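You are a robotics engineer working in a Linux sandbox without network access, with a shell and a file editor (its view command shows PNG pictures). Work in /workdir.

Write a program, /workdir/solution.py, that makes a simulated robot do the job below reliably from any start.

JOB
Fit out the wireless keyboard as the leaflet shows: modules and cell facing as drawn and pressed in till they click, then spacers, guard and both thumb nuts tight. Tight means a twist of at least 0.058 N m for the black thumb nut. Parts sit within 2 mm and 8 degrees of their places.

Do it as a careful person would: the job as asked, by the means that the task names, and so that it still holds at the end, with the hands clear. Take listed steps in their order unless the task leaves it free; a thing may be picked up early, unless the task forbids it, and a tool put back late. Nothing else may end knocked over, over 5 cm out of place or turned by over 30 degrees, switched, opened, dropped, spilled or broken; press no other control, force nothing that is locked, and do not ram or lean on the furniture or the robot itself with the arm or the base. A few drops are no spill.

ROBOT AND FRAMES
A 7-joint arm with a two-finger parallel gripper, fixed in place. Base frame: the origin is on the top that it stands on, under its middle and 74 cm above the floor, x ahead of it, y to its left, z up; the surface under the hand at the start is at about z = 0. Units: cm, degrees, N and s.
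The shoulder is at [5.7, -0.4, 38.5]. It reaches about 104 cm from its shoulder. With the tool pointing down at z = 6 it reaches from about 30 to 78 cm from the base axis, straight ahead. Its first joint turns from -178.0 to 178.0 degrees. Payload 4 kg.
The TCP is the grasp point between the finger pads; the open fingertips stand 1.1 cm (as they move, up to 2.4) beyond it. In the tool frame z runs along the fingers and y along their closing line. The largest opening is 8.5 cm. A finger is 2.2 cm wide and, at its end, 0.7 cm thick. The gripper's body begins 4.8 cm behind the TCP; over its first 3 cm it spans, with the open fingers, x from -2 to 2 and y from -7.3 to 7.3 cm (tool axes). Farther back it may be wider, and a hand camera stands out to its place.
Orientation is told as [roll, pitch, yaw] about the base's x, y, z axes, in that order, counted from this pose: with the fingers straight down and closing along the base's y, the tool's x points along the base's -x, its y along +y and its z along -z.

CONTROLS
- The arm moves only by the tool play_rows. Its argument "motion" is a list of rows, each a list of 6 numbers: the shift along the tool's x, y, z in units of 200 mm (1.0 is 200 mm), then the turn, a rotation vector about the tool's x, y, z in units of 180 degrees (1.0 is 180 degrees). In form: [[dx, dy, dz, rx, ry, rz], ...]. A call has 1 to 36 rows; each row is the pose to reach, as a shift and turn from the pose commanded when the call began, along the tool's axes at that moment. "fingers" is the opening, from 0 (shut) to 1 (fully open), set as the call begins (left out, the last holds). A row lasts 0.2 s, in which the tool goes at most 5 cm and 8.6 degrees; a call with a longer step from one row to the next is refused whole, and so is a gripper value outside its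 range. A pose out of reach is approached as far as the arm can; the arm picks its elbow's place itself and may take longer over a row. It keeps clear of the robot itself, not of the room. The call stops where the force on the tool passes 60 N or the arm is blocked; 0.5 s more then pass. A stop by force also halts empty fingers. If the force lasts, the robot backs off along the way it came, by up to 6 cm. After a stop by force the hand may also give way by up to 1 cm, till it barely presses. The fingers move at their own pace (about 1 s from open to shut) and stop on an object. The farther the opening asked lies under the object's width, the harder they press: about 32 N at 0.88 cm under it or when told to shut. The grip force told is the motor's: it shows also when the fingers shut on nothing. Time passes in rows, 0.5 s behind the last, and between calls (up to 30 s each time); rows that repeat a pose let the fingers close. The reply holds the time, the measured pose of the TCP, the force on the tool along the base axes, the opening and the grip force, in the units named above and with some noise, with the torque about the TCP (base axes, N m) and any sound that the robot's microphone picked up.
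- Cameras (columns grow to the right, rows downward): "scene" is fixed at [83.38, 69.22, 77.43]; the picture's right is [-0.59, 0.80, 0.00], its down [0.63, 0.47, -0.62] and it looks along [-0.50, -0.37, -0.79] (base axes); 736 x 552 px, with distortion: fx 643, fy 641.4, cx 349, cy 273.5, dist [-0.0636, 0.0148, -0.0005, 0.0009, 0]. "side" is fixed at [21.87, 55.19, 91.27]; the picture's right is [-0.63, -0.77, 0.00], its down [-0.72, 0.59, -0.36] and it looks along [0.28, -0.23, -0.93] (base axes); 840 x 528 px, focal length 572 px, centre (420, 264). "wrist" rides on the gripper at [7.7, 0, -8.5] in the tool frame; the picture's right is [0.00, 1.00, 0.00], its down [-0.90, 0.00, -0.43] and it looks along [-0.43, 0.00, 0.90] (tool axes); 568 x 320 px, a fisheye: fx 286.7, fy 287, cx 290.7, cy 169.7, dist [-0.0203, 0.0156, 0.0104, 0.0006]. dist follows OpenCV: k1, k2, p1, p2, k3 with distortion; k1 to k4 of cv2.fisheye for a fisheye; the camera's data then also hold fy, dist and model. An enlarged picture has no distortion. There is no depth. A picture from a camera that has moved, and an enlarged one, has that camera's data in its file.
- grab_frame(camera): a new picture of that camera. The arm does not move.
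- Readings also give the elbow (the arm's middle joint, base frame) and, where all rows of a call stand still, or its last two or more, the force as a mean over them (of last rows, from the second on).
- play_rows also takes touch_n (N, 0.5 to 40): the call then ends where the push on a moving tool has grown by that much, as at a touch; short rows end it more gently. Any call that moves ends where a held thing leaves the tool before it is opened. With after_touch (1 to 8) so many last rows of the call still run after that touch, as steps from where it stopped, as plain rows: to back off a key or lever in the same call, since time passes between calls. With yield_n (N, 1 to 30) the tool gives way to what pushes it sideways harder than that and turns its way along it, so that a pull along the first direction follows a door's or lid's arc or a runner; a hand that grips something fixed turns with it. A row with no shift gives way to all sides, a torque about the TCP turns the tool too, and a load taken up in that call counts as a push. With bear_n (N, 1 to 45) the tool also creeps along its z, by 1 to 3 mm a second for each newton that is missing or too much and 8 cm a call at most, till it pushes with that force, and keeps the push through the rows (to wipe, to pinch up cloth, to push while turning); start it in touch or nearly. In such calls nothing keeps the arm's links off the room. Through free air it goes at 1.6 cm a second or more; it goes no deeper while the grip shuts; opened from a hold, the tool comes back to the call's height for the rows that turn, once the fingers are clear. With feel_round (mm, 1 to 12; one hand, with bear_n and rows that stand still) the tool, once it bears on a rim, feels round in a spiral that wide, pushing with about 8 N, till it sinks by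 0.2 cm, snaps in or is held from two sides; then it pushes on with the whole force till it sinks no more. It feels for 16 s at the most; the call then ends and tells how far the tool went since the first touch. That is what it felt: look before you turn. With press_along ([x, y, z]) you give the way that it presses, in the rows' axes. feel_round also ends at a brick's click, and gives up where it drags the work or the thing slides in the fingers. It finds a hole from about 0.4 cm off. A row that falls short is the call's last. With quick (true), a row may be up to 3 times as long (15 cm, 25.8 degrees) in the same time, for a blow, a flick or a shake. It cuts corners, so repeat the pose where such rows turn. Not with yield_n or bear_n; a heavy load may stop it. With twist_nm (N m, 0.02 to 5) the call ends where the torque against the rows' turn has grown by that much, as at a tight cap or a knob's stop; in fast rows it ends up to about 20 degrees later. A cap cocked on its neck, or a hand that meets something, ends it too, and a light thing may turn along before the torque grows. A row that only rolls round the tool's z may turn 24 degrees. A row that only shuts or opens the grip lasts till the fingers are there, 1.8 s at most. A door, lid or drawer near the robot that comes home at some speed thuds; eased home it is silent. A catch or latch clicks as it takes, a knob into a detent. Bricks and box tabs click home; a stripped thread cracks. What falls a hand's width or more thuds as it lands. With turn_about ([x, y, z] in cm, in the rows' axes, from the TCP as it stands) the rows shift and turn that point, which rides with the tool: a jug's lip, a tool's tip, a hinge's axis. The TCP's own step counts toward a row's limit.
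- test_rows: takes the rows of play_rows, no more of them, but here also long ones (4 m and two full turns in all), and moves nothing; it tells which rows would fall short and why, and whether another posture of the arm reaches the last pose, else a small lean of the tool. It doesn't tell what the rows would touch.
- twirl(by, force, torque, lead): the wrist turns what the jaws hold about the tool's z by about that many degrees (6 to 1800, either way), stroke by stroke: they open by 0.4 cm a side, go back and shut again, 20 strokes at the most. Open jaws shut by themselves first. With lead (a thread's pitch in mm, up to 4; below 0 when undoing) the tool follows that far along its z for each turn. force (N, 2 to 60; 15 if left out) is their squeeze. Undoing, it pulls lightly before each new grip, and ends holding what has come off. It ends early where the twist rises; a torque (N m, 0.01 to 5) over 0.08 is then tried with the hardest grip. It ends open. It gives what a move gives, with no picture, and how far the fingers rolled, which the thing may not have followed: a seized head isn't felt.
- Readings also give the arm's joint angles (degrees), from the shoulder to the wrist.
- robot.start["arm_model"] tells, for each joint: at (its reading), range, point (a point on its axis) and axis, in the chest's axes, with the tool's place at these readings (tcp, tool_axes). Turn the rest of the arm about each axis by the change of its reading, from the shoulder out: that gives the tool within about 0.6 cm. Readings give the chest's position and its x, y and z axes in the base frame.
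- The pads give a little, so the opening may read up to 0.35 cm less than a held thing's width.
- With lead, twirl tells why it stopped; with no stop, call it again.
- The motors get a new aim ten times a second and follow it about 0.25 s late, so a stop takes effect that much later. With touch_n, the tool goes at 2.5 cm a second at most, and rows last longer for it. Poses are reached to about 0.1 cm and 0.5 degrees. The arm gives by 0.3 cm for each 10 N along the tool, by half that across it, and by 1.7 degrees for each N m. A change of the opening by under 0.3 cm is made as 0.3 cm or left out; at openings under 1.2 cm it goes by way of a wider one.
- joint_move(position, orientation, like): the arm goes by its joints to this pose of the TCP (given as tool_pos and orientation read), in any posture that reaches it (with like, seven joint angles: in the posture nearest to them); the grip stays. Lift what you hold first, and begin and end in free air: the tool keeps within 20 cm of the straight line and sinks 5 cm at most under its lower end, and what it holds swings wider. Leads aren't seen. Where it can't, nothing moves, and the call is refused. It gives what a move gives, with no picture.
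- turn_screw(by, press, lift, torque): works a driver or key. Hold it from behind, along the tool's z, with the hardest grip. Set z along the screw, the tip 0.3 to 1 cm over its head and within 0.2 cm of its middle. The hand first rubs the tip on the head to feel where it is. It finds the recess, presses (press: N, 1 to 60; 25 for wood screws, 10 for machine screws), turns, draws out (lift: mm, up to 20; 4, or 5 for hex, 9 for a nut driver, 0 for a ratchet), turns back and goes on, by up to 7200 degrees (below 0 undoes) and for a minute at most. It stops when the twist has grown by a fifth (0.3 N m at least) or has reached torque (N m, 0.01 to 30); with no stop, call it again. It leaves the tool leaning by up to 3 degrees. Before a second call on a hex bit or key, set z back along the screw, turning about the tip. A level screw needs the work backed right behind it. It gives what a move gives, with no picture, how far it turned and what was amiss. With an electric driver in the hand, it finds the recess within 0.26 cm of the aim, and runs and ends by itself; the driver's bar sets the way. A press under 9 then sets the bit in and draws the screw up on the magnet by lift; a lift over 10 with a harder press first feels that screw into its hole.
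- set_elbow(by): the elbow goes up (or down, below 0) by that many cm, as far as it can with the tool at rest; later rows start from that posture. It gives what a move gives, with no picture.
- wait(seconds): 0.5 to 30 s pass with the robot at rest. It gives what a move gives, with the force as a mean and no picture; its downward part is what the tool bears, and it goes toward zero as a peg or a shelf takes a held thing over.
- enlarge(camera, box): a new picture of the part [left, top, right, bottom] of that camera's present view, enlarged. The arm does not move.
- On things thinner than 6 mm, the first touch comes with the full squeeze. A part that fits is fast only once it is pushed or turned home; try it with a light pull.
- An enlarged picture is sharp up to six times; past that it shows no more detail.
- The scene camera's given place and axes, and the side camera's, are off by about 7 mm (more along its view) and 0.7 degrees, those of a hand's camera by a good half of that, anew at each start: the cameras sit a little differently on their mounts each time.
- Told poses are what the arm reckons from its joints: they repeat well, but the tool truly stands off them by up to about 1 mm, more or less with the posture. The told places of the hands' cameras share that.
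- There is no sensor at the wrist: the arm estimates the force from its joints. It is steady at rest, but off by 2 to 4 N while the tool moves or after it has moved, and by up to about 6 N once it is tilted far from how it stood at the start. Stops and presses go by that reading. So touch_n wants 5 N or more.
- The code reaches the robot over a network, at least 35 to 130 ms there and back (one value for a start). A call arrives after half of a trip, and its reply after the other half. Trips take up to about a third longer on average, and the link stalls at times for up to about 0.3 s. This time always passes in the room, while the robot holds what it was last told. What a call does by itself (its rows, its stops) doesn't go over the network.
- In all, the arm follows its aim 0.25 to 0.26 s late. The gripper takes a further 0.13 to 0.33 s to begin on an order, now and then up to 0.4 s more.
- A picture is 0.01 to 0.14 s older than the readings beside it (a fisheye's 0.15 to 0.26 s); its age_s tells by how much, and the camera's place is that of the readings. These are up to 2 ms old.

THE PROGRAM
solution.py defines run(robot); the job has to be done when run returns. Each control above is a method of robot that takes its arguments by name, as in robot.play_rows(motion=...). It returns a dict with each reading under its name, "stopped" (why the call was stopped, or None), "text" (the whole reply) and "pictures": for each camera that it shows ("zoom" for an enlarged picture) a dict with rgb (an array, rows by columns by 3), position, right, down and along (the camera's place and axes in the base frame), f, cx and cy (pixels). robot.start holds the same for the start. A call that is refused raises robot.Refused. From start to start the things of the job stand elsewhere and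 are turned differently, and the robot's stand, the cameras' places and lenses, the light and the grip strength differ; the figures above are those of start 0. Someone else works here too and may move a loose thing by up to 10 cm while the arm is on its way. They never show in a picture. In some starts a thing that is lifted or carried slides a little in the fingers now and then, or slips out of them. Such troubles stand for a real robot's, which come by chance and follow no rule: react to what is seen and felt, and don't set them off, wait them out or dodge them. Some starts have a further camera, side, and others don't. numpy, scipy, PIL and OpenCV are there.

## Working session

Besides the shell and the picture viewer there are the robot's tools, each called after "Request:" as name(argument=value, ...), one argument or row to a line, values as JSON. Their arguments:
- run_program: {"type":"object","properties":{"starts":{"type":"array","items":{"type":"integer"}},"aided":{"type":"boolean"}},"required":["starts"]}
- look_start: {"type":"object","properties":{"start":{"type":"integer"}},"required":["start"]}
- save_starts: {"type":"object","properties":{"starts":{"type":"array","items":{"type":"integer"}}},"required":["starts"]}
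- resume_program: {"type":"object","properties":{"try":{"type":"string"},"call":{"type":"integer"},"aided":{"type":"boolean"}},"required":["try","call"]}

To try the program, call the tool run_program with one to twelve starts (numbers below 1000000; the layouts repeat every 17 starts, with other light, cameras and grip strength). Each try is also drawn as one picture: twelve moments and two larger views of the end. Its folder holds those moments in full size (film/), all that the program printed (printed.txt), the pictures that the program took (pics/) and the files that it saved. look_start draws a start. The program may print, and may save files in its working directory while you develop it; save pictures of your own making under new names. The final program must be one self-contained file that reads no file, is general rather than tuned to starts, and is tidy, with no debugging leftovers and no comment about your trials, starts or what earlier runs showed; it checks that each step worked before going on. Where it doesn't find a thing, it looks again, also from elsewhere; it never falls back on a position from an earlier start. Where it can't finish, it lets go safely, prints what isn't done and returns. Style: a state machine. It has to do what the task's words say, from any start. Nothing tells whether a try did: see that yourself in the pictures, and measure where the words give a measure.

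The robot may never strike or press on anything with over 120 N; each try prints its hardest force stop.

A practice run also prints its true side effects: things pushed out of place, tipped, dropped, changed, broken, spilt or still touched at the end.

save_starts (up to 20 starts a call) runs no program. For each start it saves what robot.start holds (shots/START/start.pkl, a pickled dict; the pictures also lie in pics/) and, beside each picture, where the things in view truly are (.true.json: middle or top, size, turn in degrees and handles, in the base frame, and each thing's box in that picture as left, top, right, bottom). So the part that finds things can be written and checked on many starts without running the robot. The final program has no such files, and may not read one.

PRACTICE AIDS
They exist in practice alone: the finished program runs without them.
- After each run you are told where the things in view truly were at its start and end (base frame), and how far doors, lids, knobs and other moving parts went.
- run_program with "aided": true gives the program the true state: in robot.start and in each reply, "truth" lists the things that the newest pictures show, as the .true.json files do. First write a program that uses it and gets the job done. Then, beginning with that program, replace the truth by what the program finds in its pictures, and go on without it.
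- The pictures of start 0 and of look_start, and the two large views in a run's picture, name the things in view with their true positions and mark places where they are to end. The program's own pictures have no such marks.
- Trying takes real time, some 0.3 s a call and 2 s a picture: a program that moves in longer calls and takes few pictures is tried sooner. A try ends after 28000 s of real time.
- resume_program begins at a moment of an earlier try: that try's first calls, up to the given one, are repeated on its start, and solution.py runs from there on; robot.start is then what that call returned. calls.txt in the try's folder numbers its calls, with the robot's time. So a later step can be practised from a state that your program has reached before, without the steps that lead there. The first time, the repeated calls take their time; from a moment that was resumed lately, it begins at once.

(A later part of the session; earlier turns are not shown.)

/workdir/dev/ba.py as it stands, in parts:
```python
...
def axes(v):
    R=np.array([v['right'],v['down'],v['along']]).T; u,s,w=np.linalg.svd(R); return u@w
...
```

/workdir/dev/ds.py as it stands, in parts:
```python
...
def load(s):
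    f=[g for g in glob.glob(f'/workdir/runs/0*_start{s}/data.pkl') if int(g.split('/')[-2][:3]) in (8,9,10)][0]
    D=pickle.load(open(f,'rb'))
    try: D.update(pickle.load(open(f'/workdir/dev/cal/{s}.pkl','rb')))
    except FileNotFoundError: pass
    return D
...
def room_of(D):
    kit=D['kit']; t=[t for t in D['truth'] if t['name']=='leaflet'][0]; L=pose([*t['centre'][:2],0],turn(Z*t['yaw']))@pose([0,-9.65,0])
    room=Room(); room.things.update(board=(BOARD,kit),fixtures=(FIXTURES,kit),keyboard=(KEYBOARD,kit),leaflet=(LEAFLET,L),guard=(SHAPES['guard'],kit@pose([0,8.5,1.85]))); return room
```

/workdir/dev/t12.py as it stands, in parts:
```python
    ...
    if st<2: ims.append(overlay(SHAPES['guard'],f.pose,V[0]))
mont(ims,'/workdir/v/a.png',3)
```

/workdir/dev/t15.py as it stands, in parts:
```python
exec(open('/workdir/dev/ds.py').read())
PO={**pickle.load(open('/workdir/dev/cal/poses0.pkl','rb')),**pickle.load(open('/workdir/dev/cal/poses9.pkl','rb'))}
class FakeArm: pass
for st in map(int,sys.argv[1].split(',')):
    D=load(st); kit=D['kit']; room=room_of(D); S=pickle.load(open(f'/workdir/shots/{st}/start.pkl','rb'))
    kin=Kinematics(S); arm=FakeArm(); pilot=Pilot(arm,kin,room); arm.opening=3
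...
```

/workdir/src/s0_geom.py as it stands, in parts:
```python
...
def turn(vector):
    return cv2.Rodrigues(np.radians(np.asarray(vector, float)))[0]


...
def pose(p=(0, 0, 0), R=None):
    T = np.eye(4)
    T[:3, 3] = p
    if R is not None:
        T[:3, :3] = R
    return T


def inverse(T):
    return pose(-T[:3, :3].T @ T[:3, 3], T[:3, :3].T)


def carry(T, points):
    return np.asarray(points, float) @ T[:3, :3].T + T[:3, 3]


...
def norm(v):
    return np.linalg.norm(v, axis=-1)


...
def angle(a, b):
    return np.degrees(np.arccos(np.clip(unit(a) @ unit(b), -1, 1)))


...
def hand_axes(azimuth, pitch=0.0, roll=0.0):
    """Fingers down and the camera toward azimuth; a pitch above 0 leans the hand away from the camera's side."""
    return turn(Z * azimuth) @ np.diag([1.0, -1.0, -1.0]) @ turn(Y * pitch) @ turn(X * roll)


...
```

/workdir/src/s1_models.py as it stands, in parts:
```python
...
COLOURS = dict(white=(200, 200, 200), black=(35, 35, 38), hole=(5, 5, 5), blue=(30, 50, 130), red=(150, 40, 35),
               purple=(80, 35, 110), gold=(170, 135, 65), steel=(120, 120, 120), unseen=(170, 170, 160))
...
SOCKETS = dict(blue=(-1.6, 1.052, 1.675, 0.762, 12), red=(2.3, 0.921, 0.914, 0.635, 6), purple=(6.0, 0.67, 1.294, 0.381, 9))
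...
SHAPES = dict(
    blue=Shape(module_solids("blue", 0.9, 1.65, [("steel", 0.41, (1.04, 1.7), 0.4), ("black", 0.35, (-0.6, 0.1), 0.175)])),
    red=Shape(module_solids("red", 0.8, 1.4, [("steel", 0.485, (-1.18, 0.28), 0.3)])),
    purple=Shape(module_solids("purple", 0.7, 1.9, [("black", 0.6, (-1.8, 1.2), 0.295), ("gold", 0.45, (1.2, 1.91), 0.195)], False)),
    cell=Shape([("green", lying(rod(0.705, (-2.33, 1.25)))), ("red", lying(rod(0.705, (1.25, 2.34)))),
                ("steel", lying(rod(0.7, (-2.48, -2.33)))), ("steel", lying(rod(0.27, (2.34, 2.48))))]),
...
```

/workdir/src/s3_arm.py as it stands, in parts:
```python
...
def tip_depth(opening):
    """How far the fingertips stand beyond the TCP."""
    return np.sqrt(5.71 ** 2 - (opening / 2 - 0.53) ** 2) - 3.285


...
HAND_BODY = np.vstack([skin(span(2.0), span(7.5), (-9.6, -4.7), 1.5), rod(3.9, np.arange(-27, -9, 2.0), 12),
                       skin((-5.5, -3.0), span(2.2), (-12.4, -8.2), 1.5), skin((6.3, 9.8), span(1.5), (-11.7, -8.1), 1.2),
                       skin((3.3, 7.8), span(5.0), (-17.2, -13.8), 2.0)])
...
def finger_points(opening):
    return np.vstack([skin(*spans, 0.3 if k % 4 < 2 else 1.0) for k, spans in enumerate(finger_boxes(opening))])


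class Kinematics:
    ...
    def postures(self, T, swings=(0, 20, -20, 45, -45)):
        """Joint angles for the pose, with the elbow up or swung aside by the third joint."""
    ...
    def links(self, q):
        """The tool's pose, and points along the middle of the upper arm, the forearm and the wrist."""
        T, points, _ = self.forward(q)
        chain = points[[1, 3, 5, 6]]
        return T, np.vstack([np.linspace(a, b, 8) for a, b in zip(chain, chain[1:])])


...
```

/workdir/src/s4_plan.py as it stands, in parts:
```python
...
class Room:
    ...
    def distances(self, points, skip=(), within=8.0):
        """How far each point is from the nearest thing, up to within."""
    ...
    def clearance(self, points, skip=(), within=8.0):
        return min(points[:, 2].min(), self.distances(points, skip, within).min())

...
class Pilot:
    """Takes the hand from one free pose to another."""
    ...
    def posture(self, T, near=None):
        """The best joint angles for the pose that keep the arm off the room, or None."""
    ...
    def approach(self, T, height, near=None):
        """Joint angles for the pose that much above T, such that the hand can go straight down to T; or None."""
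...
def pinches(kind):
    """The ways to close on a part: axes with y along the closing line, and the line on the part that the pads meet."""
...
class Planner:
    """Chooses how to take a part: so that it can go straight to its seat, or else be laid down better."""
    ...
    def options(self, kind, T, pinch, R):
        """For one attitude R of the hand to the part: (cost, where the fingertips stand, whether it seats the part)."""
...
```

View /workdir/start0/pics/000_scene.png

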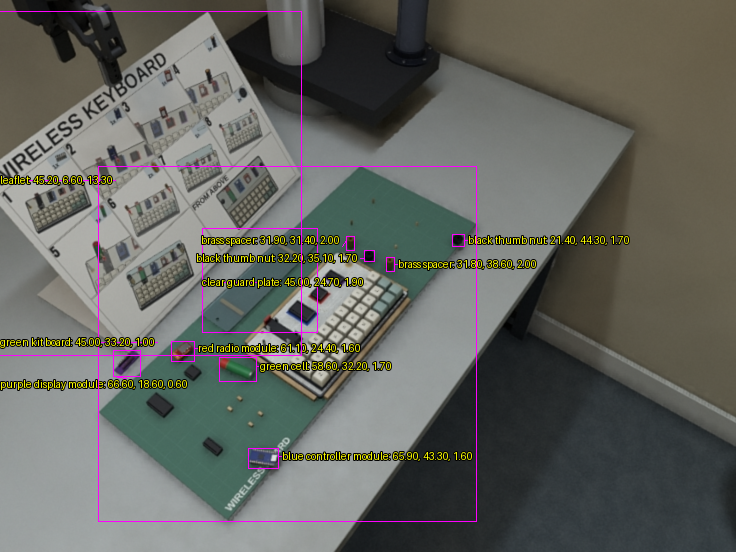

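```bash
cd /workdir; export OMP_NUM_THREADS=1 OPENBLAS_NUM_THREADS=1; (timeout 560 python dev/t15.py 0,1,3,7 > /tmp/a.txt 2>&1 &  timeout 560 python dev/t15.py 10,12,14 > /tmp/b.txt 2>&1; wait); cat /tmp/a.txt /tmp/b.txt
```

```text
0 blue 0 tilt 0 w 3.3 open 4.4 lean 5 roll 0 tips [0.  0.5] False cost 1.12 3175 9 0.3 s
   lay 1 fall 0.05 lean 5 [19. -8.  1.]
0 blue 1 tilt 0 w 1.8 open 2.9 lean 0 roll 0 tips [0.  0.2] True cost 0.05 3104 1 0.2 s
0 purple 0 tilt 180 w 3.8 open 4.9 lean -30 roll 0 tips [-0.4 -0.2] False cost 5.38 1378 53 0.5 s
   lay 4 fall 0.05 lean 30 [19. -0.  1.]
0 purple 1 tilt 180 w 3.8 open 4.9 lean -5 roll 0 tips [-0.8  0.1] False cost 4.9 1302 7 0.3 s
   lay 4 fall 0.05 lean 5 [19. -0.  1.]
0 purple 2 tilt 180 w 3.8 open 4.9 lean -5 roll 0 tips [-0.8  0.1] False cost 4.89 1302 7 0.2 s
   lay 4 fall 0.05 lean 5 [19. -0.  1.]
0 purple 3 tilt 180 w 3.8 open 4.9 lean -5 roll 0 tips [-0.8  0.1] False cost 4.89 1302 7 0.3 s
   lay 4 fall 0.05 lean 5 [19. -0.  1.]
0 cell 0 tilt 180 w 1.4 open 2.5 lean 10 roll -10 tips [-0.   0.3] True cost 0.22 11974 3 2.1 s
1 blue 0 tilt 0 w 1.8 open 2.9 lean 5 roll 0 tips [0.  0.5] False cost 1.08 3175 3 0.2 s
   lay 1 fall 0.05 lean 5 [16. -0.  1.]
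1 blue 1 tilt 0 w 1.8 open 2.9 lean 0 roll 0 tips [0.  0.2] True cost 0.0 3156 1 0.2 s
1 purple 0 tilt 0 w 3.8 open 4.9 lean 15 roll 0 tips [0.  0.4] False cost 1.14 3110 15 0.3 s
   lay 1 fall 0.05 lean 15 [16. -0.  1.]
1 purple 1 tilt 0 w 1.4 open 2.5 lean 0 roll 0 tips [0.  0.2] True cost 0.05 3148 1 0.3 s
3 blue 0 tilt 3 w 1.8 open 2.9 lean 7 roll 2 tips [0.  0.3] False cost 1.14 2591 4 0.3 s
   lay 1 fall 0.05 lean 5 [19. -8.  1.]
3 blue 1 tilt 0 w 1.8 open 2.9 lean 0 roll 0 tips [0.  0.2] True cost 0.0 3146 1 0.2 s
3 red 0 tilt 0 w 1.6 open 2.7 lean 15 roll 0 tips [-0.6  0. ] False cost 1.41 2922 6 2.9 s
   lay 1 fall 0.05 lean 15 [14.  8.  1.]
3 red 1 tilt 0 w 1.6 open 2.7 lean 0 roll 0 tips [0.  0.2] True cost 0.01 2886 1 0.3 s
3 purple 0 tilt 0 w 3.8 open 4.9 lean 0 roll 0 tips [0.2  0.55] False cost 1.19 3138 1 0.6 s
   lay 1 fall 0.05 lean 0 [19. -8.  1.]
3 purple 1 tilt 0 w 1.4 open 2.5 lean 0 roll 0 tips [0.  0.2] True cost 0.05 3140 1 0.2 s
7 blue NO PLAN 0.2
7 spacer 0 tilt 0 w 1.2 open 2.3 lean 25 roll 0 tips [1.  0.1] False cost 1.33 13348 96 10.7 s
   lay 1 fall 0.05 lean 25 [14.  7.  1.]
7 spacer 1 tilt 0 w 1.2 open 2.3 lean 0 roll 0 tips [0.  0.4] True cost 0.01 13512 1 1.1 s
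7 nut 0 tilt 90 w 1.6 open 2.7 lean 0 roll 0 tips [0.   0.55] False cost 3.2 1159 13 0.4 s
   lay 3 fall 0.05 lean 0 [14.  7.  1.]
7 nut 1 tilt 90 w 1.6 open 2.7 lean 0 roll 0 tips [0.   0.55] False cost 3.18 1257 13 0.4 s
   lay 3 fall 0.05 lean 0 [14.  7.  1.]
7 nut 2 tilt 90 w 1.6 open 2.7 lean 0 roll 0 tips [0.   0.55] False cost 3.18 1257 13 0.4 s
   lay 3 fall 0.05 lean 0 [14.  7.  1.]
7 nut 3 tilt 90 w 1.6 open 2.7 lean 0 roll 0 tips [0.   0.55] False cost 3.18 1257 13 0.4 s
   lay 3 fall 0.05 lean 0 [14.  7.  1.]
10 blue 0 tilt 173 w 1.8 open 2.9 lean -38 roll 0 tips [ 0.   -0.75] False cost 3.84 548 3 0.3 s
   lay 2.47 fall 0.05 lean 65 [-26.  -9.   1.]
10 blue 1 tilt 0 w 1.8 open 2.9 lean 0 roll 0 tips [0.  0.2] True cost 0.03 3276 1 0.2 s
10 red 0 tilt 0 w 1.6 open 2.7 lean 0 roll 0 tips [0.  0.2] True cost 0.36 2960 1 0.2 s
10 purple NO PLAN 0.2
12 red 0 tilt 45 w 1.6 open 2.7 lean 0 roll 0 tips [0. 0.] False cost 1.37 14397 4 0.8 s
   lay 1 fall 0.05 lean 45 [-27.  -3.   1.]
12 red 1 tilt 0 w 1.6 open 2.7 lean 0 roll 0 tips [0.  0.2] True cost 0.03 2908 1 0.3 s
12 cell 0 tilt 180 w 1.4 open 2.5 lean -10 roll 10 tips [0.  0.3] True cost 0.32 11984 5 1.7 s
12 nut 0 tilt 180 w 1.6 open 2.7 lean 60 roll 0 tips [0.8  0.05] False cost 4.55 6092 40 0.9 s
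   lay 3 fall 0.26 lean 30 [18.  1.  1.]
12 nut 1 tilt 90 w 1.6 open 2.7 lean -25 roll 0 tips [0.2 0.1] False cost 2.0 1213 4 0.4 s
   lay 3 fall 0.05 lean 25 [16. -0.  1.]
12 nut 2 tilt 90 w 1.6 open 2.7 lean -25 roll 0 tips [0.2 0.1] False cost 1.91 1213 3 0.4 s
   lay 1 fall 0.05 lean 65 [-22.  -9.   1.]
12 nut 3 tilt 0 w 1.6 open 2.7 lean 0 roll 0 tips [0.  0.5] True cost 0.03 9672 1 0.8 s
14 red 0 tilt 1 w 1.6 open 2.7 lean 11 roll 1 tips [0.   0.45] False cost 1.12 2872 7 0.2 s
   lay 1 fall 0.05 lean 10 [15. -0.  1.]
14 red 1 tilt 0 w 1.6 open 2.7 lean 0 roll 0 tips [0.  0.2] True cost 0.01 2894 1 0.3 s
14 purple 0 tilt 0 w 3.8 open 4.9 lean -10 roll 0 tips [-0.2  0.2] False cost 1.31 3140 6 1.5 s
   lay 1 fall 0.05 lean 10 [19. -0.  1.]
14 purple 1 tilt 0 w 1.4 open 2.5 lean 0 roll 0 tips [0.  0.2] True cost 0.05 3148 1 0.2 s
14 nut 0 tilt 90 w 1.6 open 2.7 lean -25 roll 0 tips [-0.4  0.1] False cost 2.75 1168 11 0.4 s
   lay 1 fall 0.59 lean 65 [26.  2.  1.]
14 nut 1 tilt 0 w 1.6 open 2.7 lean 0 roll 0 tips [0.  0.5] True cost 0.03 9624 1 0.9 s
```

```bash
cd /workdir; export OMP_NUM_THREADS=1 OPENBLAS_NUM_THREADS=1; cat > dev/t16.py <<'EOF'
exec(open('/workdir/dev/ds.py').read())
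PO={**pickle.load(open('/workdir/dev/cal/poses0.pkl','rb')),**pickle.load(open('/workdir/dev/cal/poses9.pkl','rb'))}
class FakeArm: pass
ims=[]
for st in map(int,sys.argv[1].split(',')):
    D=load(st); kit=D['kit']; room=room_of(D); S=pickle.load(open(f'/workdir/shots/{st}/start.pkl','rb'))
    kin=Kinematics(S); arm=FakeArm(); pilot=Pilot(arm,kin,room); arm.opening=3
    L=[(f'{k}{i}',k,T) for i,((s,k,c),T) in enumerate(PO.items()) if s==st]
    for n,k,T in L: room.things[n]=(SHAPES[k],T)
    im=np.full((460,760,3),200,np.uint8); C=dict(COLOURS,mat=(60,130,80),paper=(230,230,200),glass=(150,220,220),green=(0,255,0))
    px=lambda P:(carry(inverse(kit),P)[:,:2]*[10,-10]+[380,280]).astype(np.int32)
    for n,(sh,T) in room.things.items():
        for paint,so in zip(sh.paints,sh.solids):
            h=cv2.convexHull(px(carry(T,so)))
            if n in('leaflet','stand'): cv2.polylines(im,[h],True,(0,0,0))
            else: cv2.fillPoly(im,[h],C[paint][::-1])
    for r in (24.3,73): cv2.circle(im,tuple(map(int,px(np.array([[6.,0,0]]))[0])),int(r*10),(255,0,255))
    cv2.putText(im,str(st),(10,30),0,1,(0,0,0),2); ims.append(im)
    for n,k,T in L:
        if angle(T[:3,2],Z)<10 and k in SOCKETS:
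            w=pinches(k)[0].width; out=[]
            for side in (90,-90):
                H=T@pose([0,0,tip_depth(w)-0.2],hand_axes(side))
                out.append((round(float(room.clearance(carry(H,HAND_BODY),(n,),2.0)),1), round(float(room.clearance(carry(H,finger_points(round(w+0.6,2))),(n,),2.0)),2), pilot.posture(H) is not None, pilot.approach(H,HOVER) is not None))
            if not any(o[0]>1 and o[1]>0.08 and o[3] for o in out): print(st,k,out,round(norm((T[:3,3]-[6,0,0])[:2]),1))
n=len(ims); ims+= [ims[0]*0]*(-n%2)
cv2.imwrite('/workdir/v/a.png',np.vstack([np.hstack(ims[i:i+2]) for i in range(0,len(ims),2)]))
EOF
python dev/t16.py 2,4,5,6,8,9,11,13,15,16; python dev/t16.py 0,1,3,7,10,14
```

```text
2 blue [(2.0, 0.08, True, True), (2.0, 0.08, True, True)] 32.9
2 purple [(2.0, 0.05, True, True), (2.0, 0.05, True, True)] 39.1
5 red [(2.0, 0.01, True, True), (2.0, 0.01, True, True)] 33.2
8 purple [(2.0, -0.32, True, True), (2.0, -0.32, True, True)] 28.9
11 blue [(2.0, 0.65, False, False), (2.0, 0.65, False, False)] 25.6
11 red [(2.0, 0.71, False, False), (2.0, 0.71, False, False)] 25.0
13 blue [(2.0, 0.71, False, False), (2.0, 0.71, False, False)] 20.5
13 red [(2.0, 0.06, True, True), (2.0, 0.06, True, True)] 28.7
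15 purple [(2.0, 0.07, True, False), (2.0, 0.07, True, False)] 31.0
0 blue [(2.0, 0.72, False, False), (2.0, 0.72, False, False)] 74.0
1 blue [(2.0, 0.72, False, False), (2.0, 0.72, False, False)] 72.8
1 purple [(2.0, 0.59, False, False), (2.0, 0.59, False, False)] 76.5
3 blue [(2.0, 0.37, False, False), (2.0, 0.37, False, False)] 74.7
3 red [(2.0, 0.03, True, True), (2.0, 0.03, True, True)] 66.1
3 purple [(2.0, 0.02, True, True), (2.0, 0.02, True, True)] 70.0
10 red [(2.0, 0.08, True, True), (2.0, 0.08, True, True)] 37.5
14 red [(2.0, 0.68, False, False), (2.0, 0.68, False, False)] 76.1
14 purple [(2.0, -0.01, True, True), (2.0, -0.01, True, True)] 65.5
```

View /workdir/v/a.png

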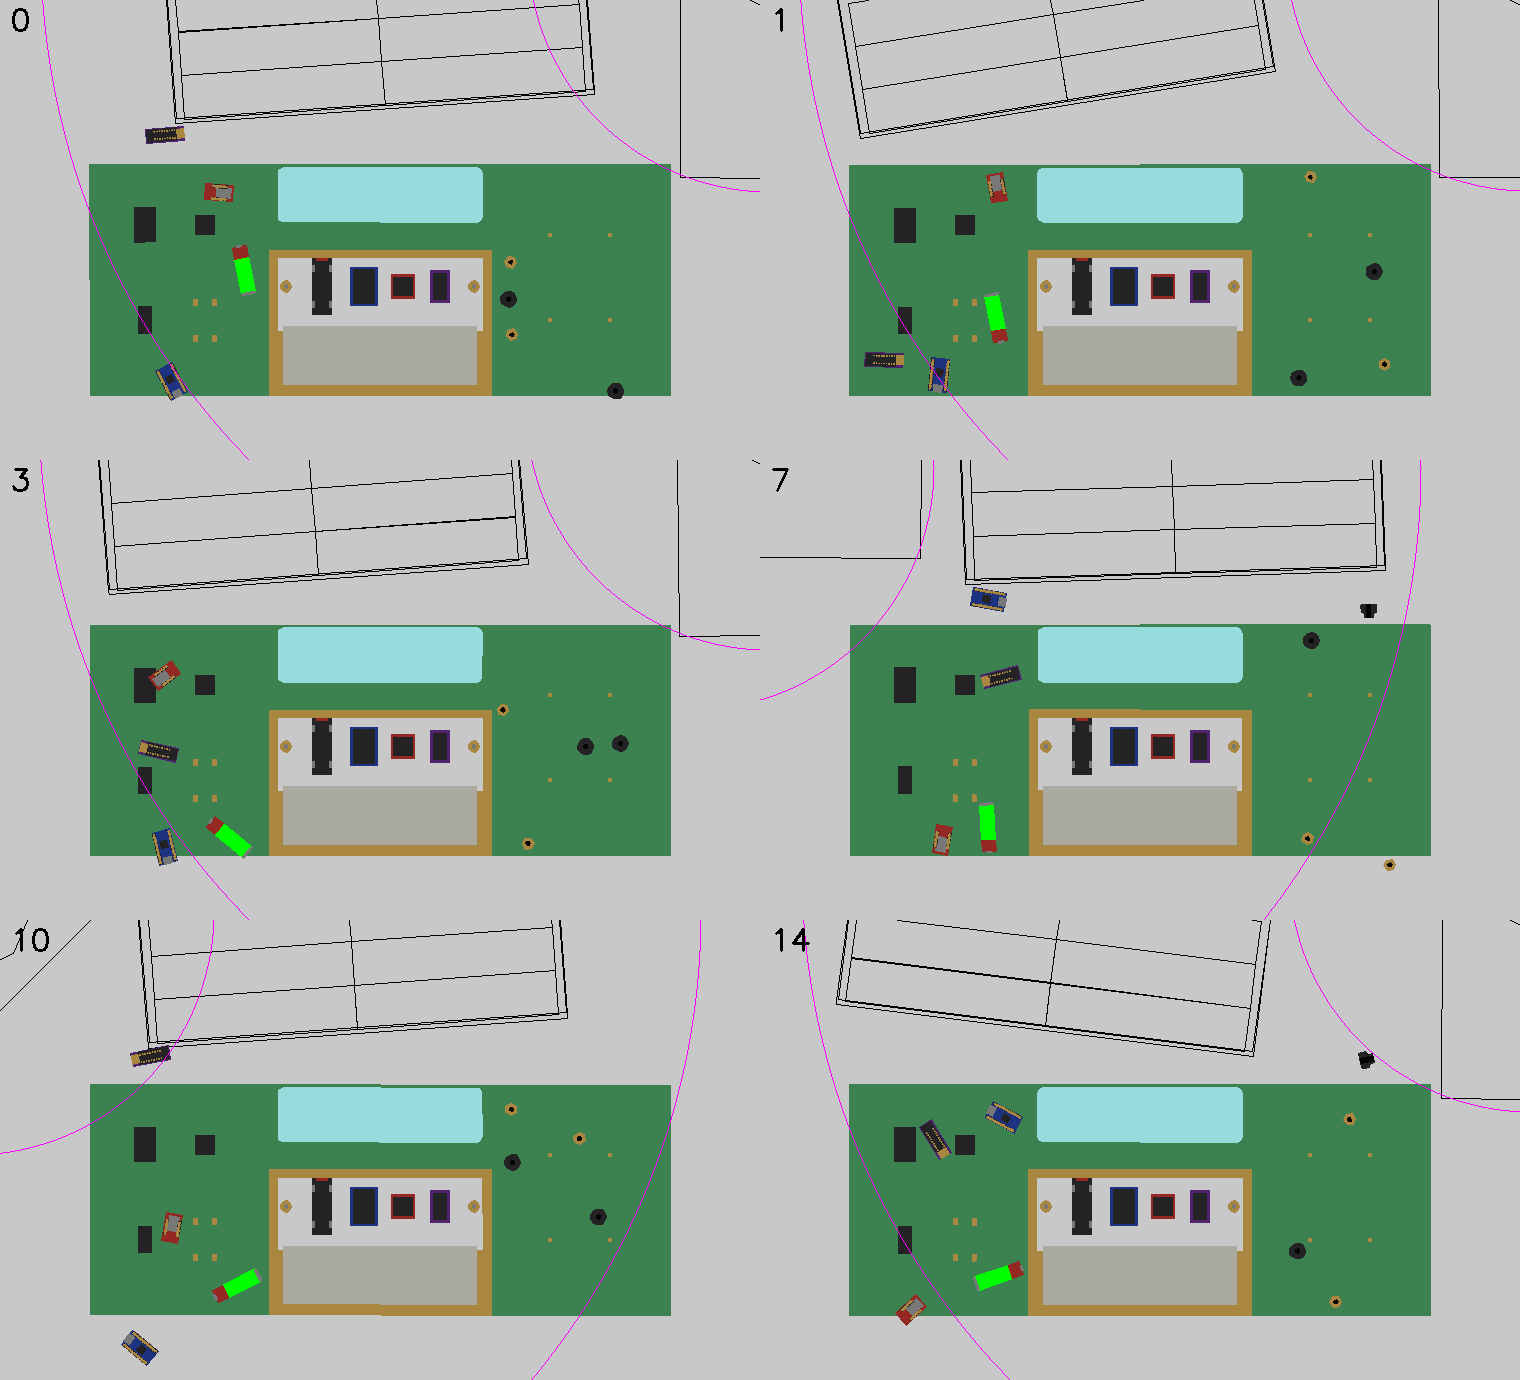

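```bash
cd /workdir; export OMP_NUM_THREADS=1 OPENBLAS_NUM_THREADS=1; cat > dev/t17.py <<'EOF'
exec(open('/workdir/dev/ds.py').read())
PO={**pickle.load(open('/workdir/dev/cal/poses0.pkl','rb')),**pickle.load(open('/workdir/dev/cal/poses9.pkl','rb'))}
class FakeArm: pass
for st,kk in ((7,'blue'),(10,'purple')):
    D=load(st); kit=D['kit']; room=room_of(D); S=pickle.load(open(f'/workdir/shots/{st}/start.pkl','rb'))
    kin=Kinematics(S); arm=FakeArm(); pilot=Pilot(arm,kin,room); arm.opening=3; pl=Planner(pilot,room)
    T=[T for (s,k,c),T in PO.items() if s==st and k==kk][0]; print(T,kin.low,kin.high,kin.upper,kin.fore,kin.wrist)
    pinch=pinches(kk)[1]
    for side in (0,180):
      for lean in range(-180,180,10):
        R=pinch.axes@turn(Y*lean)@hand_axes(side); world=T[:3,:3]@R
        if angle(world[:,2],-Z)>60: continue
        O=sorted(pl.options(kk,T,pinch,R),key=lambda o:o[0])
        if not O: continue
        H=T@pose(R@(O[0][1]-Z*tip_depth(pinch.width)),R)
        fr=max(room.distances(carry(T@pose(R@(o[1]-Z*tip_depth(pinch.width)),R),finger_points(round(pinch.width+.6,2))),('board',),0.6).min() for o in O)
        print(side,lean,len(O),round(O[0][0],2),'body',round(room.clearance(carry(H,HAND_BODY)),1),'fing',round(fr,2),[ (q.round().astype(int).tolist(),round(room.clearance(kin.links(q)[1],('stand',)),1)) for q in kin.postures(H)][:1],pilot.posture(H) is not None,pilot.approach(H,HOVER) is not None)
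EOF
python dev/t17.py
```

```text
[[-0.985  0.17   0.022 19.079]
 [ 0.171  0.979  0.114 29.821]
 [-0.002  0.116 -0.993  0.272]
 [ 0.     0.     0.     1.   ]] [-175. -126. -175.    2. -175. -117. -175.] [175. 126. 175. 145. 175. 117. 175.] 42.07865040495021 31.442344584341743 [ -0.009  -0.012 -30.95 ]
[[ 0.828 -0.56  -0.028 28.963]
 [-0.56  -0.828  0.013  2.438]
 [-0.03   0.005 -1.     0.178]
 [ 0.     0.     0.     1.   ]] [-175. -126. -175.    2. -175. -117. -175.] [175. 126. 175. 145. 175. 117. 175.] 42.08273894041997 31.4483247820325 [ -0.02   -0.014 -30.95 ]
0 -180 2 5.98 body -0.6 fing -0.85 [] False False
0 -170 1 7.71 body -0.6 fing 0.13 [] False False
180 -180 2 5.98 body -0.0 fing -0.85 [] False False
180 -170 1 7.71 body -0.1 fing 0.13 [] False False
```

```bash
cd /workdir; head -c 6000 runs/011_start16/printed.txt; echo; echo ------; grep -E "^(at|aim|inhand|kb|guard)" runs/012_start16/printed.txt | cut -c1-120
```

```text
blue found [36.877 -2.054  1.864] 0.92 [36.8, -2.0, 1.6]
at [-20.413  -4.305   4.16 ] F [-0.4 -2.   1.7] open 2.96 0.1 | None | mean force: [-0.41, -1.5, 1.3] / joints allow a turn about the tool's z of: [270.0, -340.0]
[ 0.008 -0.025 -0.043  0.216  0.148 -0.187]
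shut [-20.406  -4.312   4.16 ] F [-0.4 -1.9  1.7] open 1.79 22.8 | None | mean force: [-0.43, -1.9, 1.72] / joints allow a turn about the tool's z of: [270.0, -340.0]
inhand 0.9062115 [-0.014 -0.018  0.014  0.231  0.237 -0.378]
aim [-0.01  -0.041 -0.05   0.032  0.112  0.009]
kb 0.8727473 [-0.001 -0.004 -0.018 -0.003 -0.007  0.007]
off (0.25, 0) [-0.024  0.023  0.002  0.1    0.034  0.016]
touch [-1.322 -0.655  6.06 ] F [-0.3 -1.2  0.4] open 1.79 23.0 | stopped in row 7: the force on the tool changed by as much as was asked; the commanded pose now lies on the row's line, as far along as the tool got | joints allow a turn about the tool's z of: [170.0, -300.0] / stopped in row 7: the force on the tool changed by as much as was asked; the commanded pose now lies on the row's line, as far along as the tool got
   sunk -0.048
off (0, 0.2) [-0.022 -0.013  0.002 -0.253 -0.177  0.016]
touch [-1.618 -0.57   6.03 ] F [ 0.2 -0.5  1.5] open 1.79 23.1 | stopped in row 7: the force on the tool changed by as much as was asked; the commanded pose now lies on the row's line, as far along as the tool got | joints allow a turn about the tool's z of: [170.0, -300.0] / stopped in row 7: the force on the tool changed by as much as was asked; the commanded pose now lies on the row's line, as far along as the tool got
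   sunk -0.018
off (0.15, 0) [-0.015 -0.018  0.032 -0.253 -0.177  0.016]
touch [-1.413 -0.662  6.04 ] F [ 1.3 -0.2  0.6] open 1.79 22.3 | stopped in row 7: the force on the tool changed by as much as was asked; the commanded pose now lies on the row's line, as far along as the tool got | joints allow a turn about the tool's z of: [170.0, -300.0] / stopped in row 7: the force on the tool changed by as much as was asked; the commanded pose now lies on the row's line, as far along as the tool got
   sunk -0.028
off (0, 0.12) [ 0.004  0.    -0.038  0.242  0.317  0.015]
touch [-1.625 -0.563  5.97 ] F [-1.5 -1.2 -0.2] open 1.79 23.2 | stopped in row 9: the force on the tool changed by as much as was asked; the commanded pose now lies on the row's line, as far along as the tool got | joints allow a turn about the tool's z of: [170.0, -300.0] / stopped in row 9: the force on the tool changed by as much as was asked; the commanded pose now lies on the row's line, as far along as the tool got
   sunk 0.042
off (-0.1, 0) [ 0.049 -0.035 -0.058 -0.253 -0.177  0.016]
touch [-1.619 -0.683  5.97 ] F [-0.1 -0.4  3.2] open 1.79 23.1 | stopped in row 7: the force on the tool changed by as much as was asked; the commanded pose now lies on the row's line, as far along as the tool got | joints allow a turn about the tool's z of: [170.0, -300.0] / stopped in row 7: the force on the tool changed by as much as was asked; the commanded pose now lies on the row's line, as far along as the tool got
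   sunk 0.042
off (0, -0.06) [-0.028 -0.007  0.032  0.384  0.317  0.016]
touch [-1.59  -0.739  5.98 ] F [-0.7 -1.4  0.1] open 1.79 22.5 | stopped in row 8: the force on the tool changed by as much as was asked; the commanded pose now lies on the row's line, as far along as the tool got | joints allow a turn about the tool's z of: [170.0, -300.0] / stopped in row 8: the force on the tool changed by as much as was asked; the commanded pose now lies on the row's line, as far along as the tool got
   sunk 0.032
off (0, 0) [-0.051 -0.035 -0.108 -0.183 -0.107  0.016]
touch [-1.576 -0.683  5.98 ] F [-1.3 -3.5  0.6] open 1.79 23.0 | stopped in row 8: the force on the tool changed by as much as was asked; the commanded pose now lies on the row's line, as far along as the tool got | joints allow a turn about the tool's z of: [170.0, -300.0] / stopped in row 8: the force on the tool changed by as much as was asked; the commanded pose now lies on the row's line, as far along as the tool got
   sunk 0.032
bear 4 [-1.583 -0.732  6.05 ] F [-1.2 -0.9  3.2] open 1.79 23.1 | None | mean force: [-0.67, -1.18, 1.84] / joints allow a turn about the tool's z of: [170.0, -300.0]
bear 7 [-1.605 -0.725  5.95 ] F [-0.3 -1.5  7. ] open 1.79 22.7 | None | mean force: [-0.68, -1.51, 5.64] / joints allow a turn about the tool's z of: [170.0, -300.0]
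bear 10 [-1.597 -0.732  5.91 ] F [-1.3 -2.3  9.4] open 1.79 22.5 | None | mean force: [-1.39, -2.15, 9.18] / joints allow a turn about the tool's z of: [170.0, -300.0]
bear 13 [-1.605 -0.739  5.89 ] F [-1.8 -2.3 11.8] open 1.79 23.0 | None | mean force: [-1.91, -2.48, 12.39] / joints allow a turn about the tool's z of: [170.0, -300.0]
bear 16 [-1.597 -0.718  5.87 ] F [-3.  -2.4 15.8] open 1.79 22.8 | None | mean force: [-2.86, -2.53, 15.33] / joints allow a turn about the tool's z of: [170.0, -300.0]
bear 19 [-1.59  -0.711  5.47 ] F [-2.6 -1.9 13.7] open 1.79 22.9 | None | mean force: [-3.51, -1.37, 15.19] / joints allow a turn about the tool's z of: [170.0, -300.0] / heard: snap
bear 22 [-1.576 -0.697  5.43 ] F [-5.9 -2.2 23.8] open 1.79 22.6 | None | mean force: [-5.07, -2.13, 21.33] / joints allow a turn about the tool's z of: [170.0, -300.0]
bear 25 [-1.576 -0.697  5.42 ] F [-4.6 -2.4 23.2] open 1.79 22.7 | None | mean force: [-5.12, -2.47, 24.22] / joints allow a turn about the tool's z of: [170.0, -300.0]
bear 28 [-1.548 -0.697  5.39 ] F [-6.  -3.2 29.7] open 1.79 22.4 | None | mean force: [-5.66, -2.95, 27.97] / joints allow a turn about the tool's z of: [170.0, -300.0]
red found [41.817 -4.704  1.81 ] 0.83 [41.8, -4.7, 1.6]
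at [-18.824  -9.739   4.09 ] F [-1.2 -0.3  0.8] open 2.92 0.0 | None | mean force: [-0.88, -0.55, 0.61] / joints allow a turn about the tool's z of: [110.0, -360.0]
[-0.022  0.036 -0.022  0.241  0.205 -0.08 ]
shut [-18.824  -9.725   4.08 ] F [-1.2 -0.2  0.7] open 1.6 23.3 | None | mean force: [-1.18, -0.3, 0.7] / joints allow a t
------
at [-0.367 -0.455 -0.629 -0.51   0.686 -0.468]
inhand 0.17628087 [-0.064  0.002  0.001 -0.007  0.424 -0.142]
aim [-0.059  0.03  -0.041  0.    -0.     0.287]
kb 0.85882664 [-0.018  0.004  0.03  -0.064  0.025  0.017]
aim [ 0.014  0.017 -0.041 -0.064  0.025 -0.196]
at [ 0.106  0.065 -0.029 -0.001  0.228 -0.082]
inhand 0.7437063 [-0.009  0.059 -0.015  0.016  0.601  0.317]
aim [-0.001 -0.029 -0.052 -0.    -0.141 -0.051]
kb 0.8148463 [-0.007 -0.049 -0.002 -0.001 -0.007  0.027]
aim [-0.038 -0.048 -0.004  0.07   0.347 -0.024]
at [ 0.115 -0.019 -0.028 -0.204 -0.069 -0.257]
inhand 0.84269714 [ 0.003  0.056  0.009 -0.066 -0.368  0.154]
aim [ 0.021  0.02  -0.029 -0.353  0.071  0.15 ]
kb 0.9424777 [-0.019 -0.003  0.002  0.005 -0.03   0.096]
aim [-0.019  0.007 -0.026  0.146 -0.031  0.246]
guard 0.7969824 [ 0.029 -0.02   0.006  0.008  0.065  0.088]
at [ 0.015  0.033  0.001  0.008 -0.076  0.138]
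inhand 0.8269139 [0.181 0.094 0.07  7.079 0.307 0.074]
aim [ 0.096  0.016 -0.006 -0.213  0.168 -0.033]
kb 0.0 [ 0.  0.  0. -0.  0. -0.]
aim [-0.024  0.046 -0.006 -0.281 -0.327 -0.13 ]
at [ 0.003 -0.058  0.002  0.     0.283  0.049]
inhand 0.7677286 [-0.072 -0.07  -0.002  1.529  0.061  0.102]
aim [-0.027  0.014 -0.026 -0.212 -0.07   0.05 ]
kb 0.50538665 [-0.009 -0.023  0.002 -0.024 -0.002  0.024]
aim [-0.055 -0.018 -0.034 -0.236 -0.073  0.074]
at [ 0.007 -0.017  0.054 -0.071  0.071  0.049]
inhand 0.616861 [ 0.04  -0.059 -0.003  0.474 -0.608 -0.937]
aim [ 0.006 -0.005 -0.039 -0.071  0.212 -0.051]
kb 0.4782267 [-0.001  0.021 -0.01  -0.017 -0.    -0.026]
aim [ 0.035 -0.003  0.091 -0.088  0.212 -0.077]
```

```bash
cd /workdir; grep -vE "^(at|aim|inhand|kb)" runs/012_start16/printed.txt | sed -e 's/joints allow[^]]*]//' -e 's/the force on the tool changed[^|]*//g' | cut -c1-210 | tail -62
```

```text
touch [ 9.372 -0.563  5.771] F [ 0.1 -1.8 -0.4] open 1.21 22.4 | stopped in row 18: the force on the tool | 
  above 0.0062596422093124104
bear [ 9.393 -0.571  5.771] F [-2.8 -3.3  8.9] open 1.21 23.1 |  | 
  above 0.0062596422093124104
guard 0.7969824 [ 0.029 -0.02   0.006  0.008  0.065  0.088]
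shut [-0.034  8.444  3.381] F [-1.1 -1.2  1. ] open 5.38 22.7 |  | 
touch [-0.082 -0.437  5.911] F [-0.3  0.1  0.5] open 5.38 23.0 | stopped in row 15: the force on the tool | 
  above -0.014428812467635055
bear [-0.068 -0.452  5.911] F [-3.  -1.4  7.5] open 5.38 22.4 |  | 
  above -0.014428812467635055
nut found [67.753 24.762  1.843] 0.85 [67.7, 24.8, 1.7]
shut [20.409 -7.158  3.811] F [-0.2 -1.1  0.2] open 1.6 22.8 |  | 
touch [-9.43  -0.658  7.701] F [-2.6 -0.6  1.3] open 1.56 22.8 | stopped in row 9: the force on the tool  | 
  above 0.40438361825367686
twirl [-9.437 -0.552  7.651] F [-0.6 -1.8  1.7] open 2.54 0.1 |  | fingers rolled: 720.0 / strokes: 6
  above 0.35438361825367615
t: 287.0
tool_pos: [41.96, 8.41, 7.6]
orientation: [-0.5, -0.3, 135.0]
force: [-0.6, -1.8, 1.7]
mean force: [-0.94, -1.7, 1.54]
ft_torque: [0.32, -0.17, -0.1]
opening: 2.54
grasp_force: 0.1
joint angles: [17.0, 43.5, 6.2, 122.3, -18.9, 14.9, -39.2]
elbow: [33.89, 7.89, 69.0]
chest position: [-0.02, 0.01, 38.48]
chest axes: [[1.0, 0.0, 0.0], [0.0, 1.0, 0.0], [0.0, 0.0, 1.0]]
fingers rolled: 720.0
strokes: 6
twirl [-9.458 -0.615  7.511] F [-2.4 -0.5  1.1] open 2.54 0.1 |  | fingers rolled: 720.0 / strokes: 6
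  above 0.21438361825367647
twirl [-9.487 -0.587  7.391] F [-1.6 -2.1  0.5] open 2.54 0.0 |  | fingers rolled: 720.0 / strokes: 6
  above 0.09438361825367636
twirl [-9.473 -0.587  7.381] F [-0.4 -0.7 -0.3] open 2.54 0.0 | the twist at the wrist rose to the torqu | fingers rolled: 17.0 / strokes: 2 / stopped: the twist at the wrist rose to the torque asked for
  above 0.08438361825367657
nut found [54.507 37.553  1.825] 0.88 [54.4, 37.5, 1.7]
shut [20.032 11.219  3.741] F [ 0.9 -1.   0.9] open 1.6 22.9 |  | 
touch [ 9.358 -0.592  7.621] F [-0.3 -1.   1.4] open 1.6 22.7 | stopped in row 9: the force on the tool  | 
  above 0.389311285361968
twirl [ 9.365 -0.542  7.531] F [-0.9 -0.1  0.7] open 2.54 0.1 |  | fingers rolled: 720.0 / strokes: 6
  above 0.29931128536196816
t: 501.3
tool_pos: [55.26, 21.7, 7.48]
orientation: [0.3, 0.6, 134.9]
force: [-0.9, -0.1, 0.7]
mean force: [-0.93, -0.11, 0.8]
ft_torque: [0.17, -0.21, -0.05]
opening: 2.54
grasp_force: 0.1
joint angles: [29.8, 54.5, 10.0, 87.2, -11.8, 39.4, -59.8]
elbow: [36.09, 16.6, 62.8]
chest position: [-0.02, 0.01, 38.48]
chest axes: [[1.0, 0.0, 0.0], [0.0, 1.0, 0.0], [0.0, 0.0, 1.0]]
fingers rolled: 720.0
strokes: 6
twirl [ 9.407 -0.571  7.411] F [-0.5 -1.1 -1.2] open 2.54 0.0 |  | fingers rolled: 720.0 / strokes: 6
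  above 0.17931128536196805
twirl [ 9.372 -0.521  7.171] F [-0.5 -0.8  0.7] open 2.54 0.2 |  | fingers rolled: 720.0 / strokes: 6
  above -0.06068871463803216
twirl [ 9.358 -0.493  7.181] F [-1.1 -1.2  0.1] open 2.54 0.0 | the twist at the wrist rose to the torqu | fingers rolled: 27.0 / strokes: 2 / stopped: the twist at the wrist rose to the torque asked for
  above -0.05068871463803237
```

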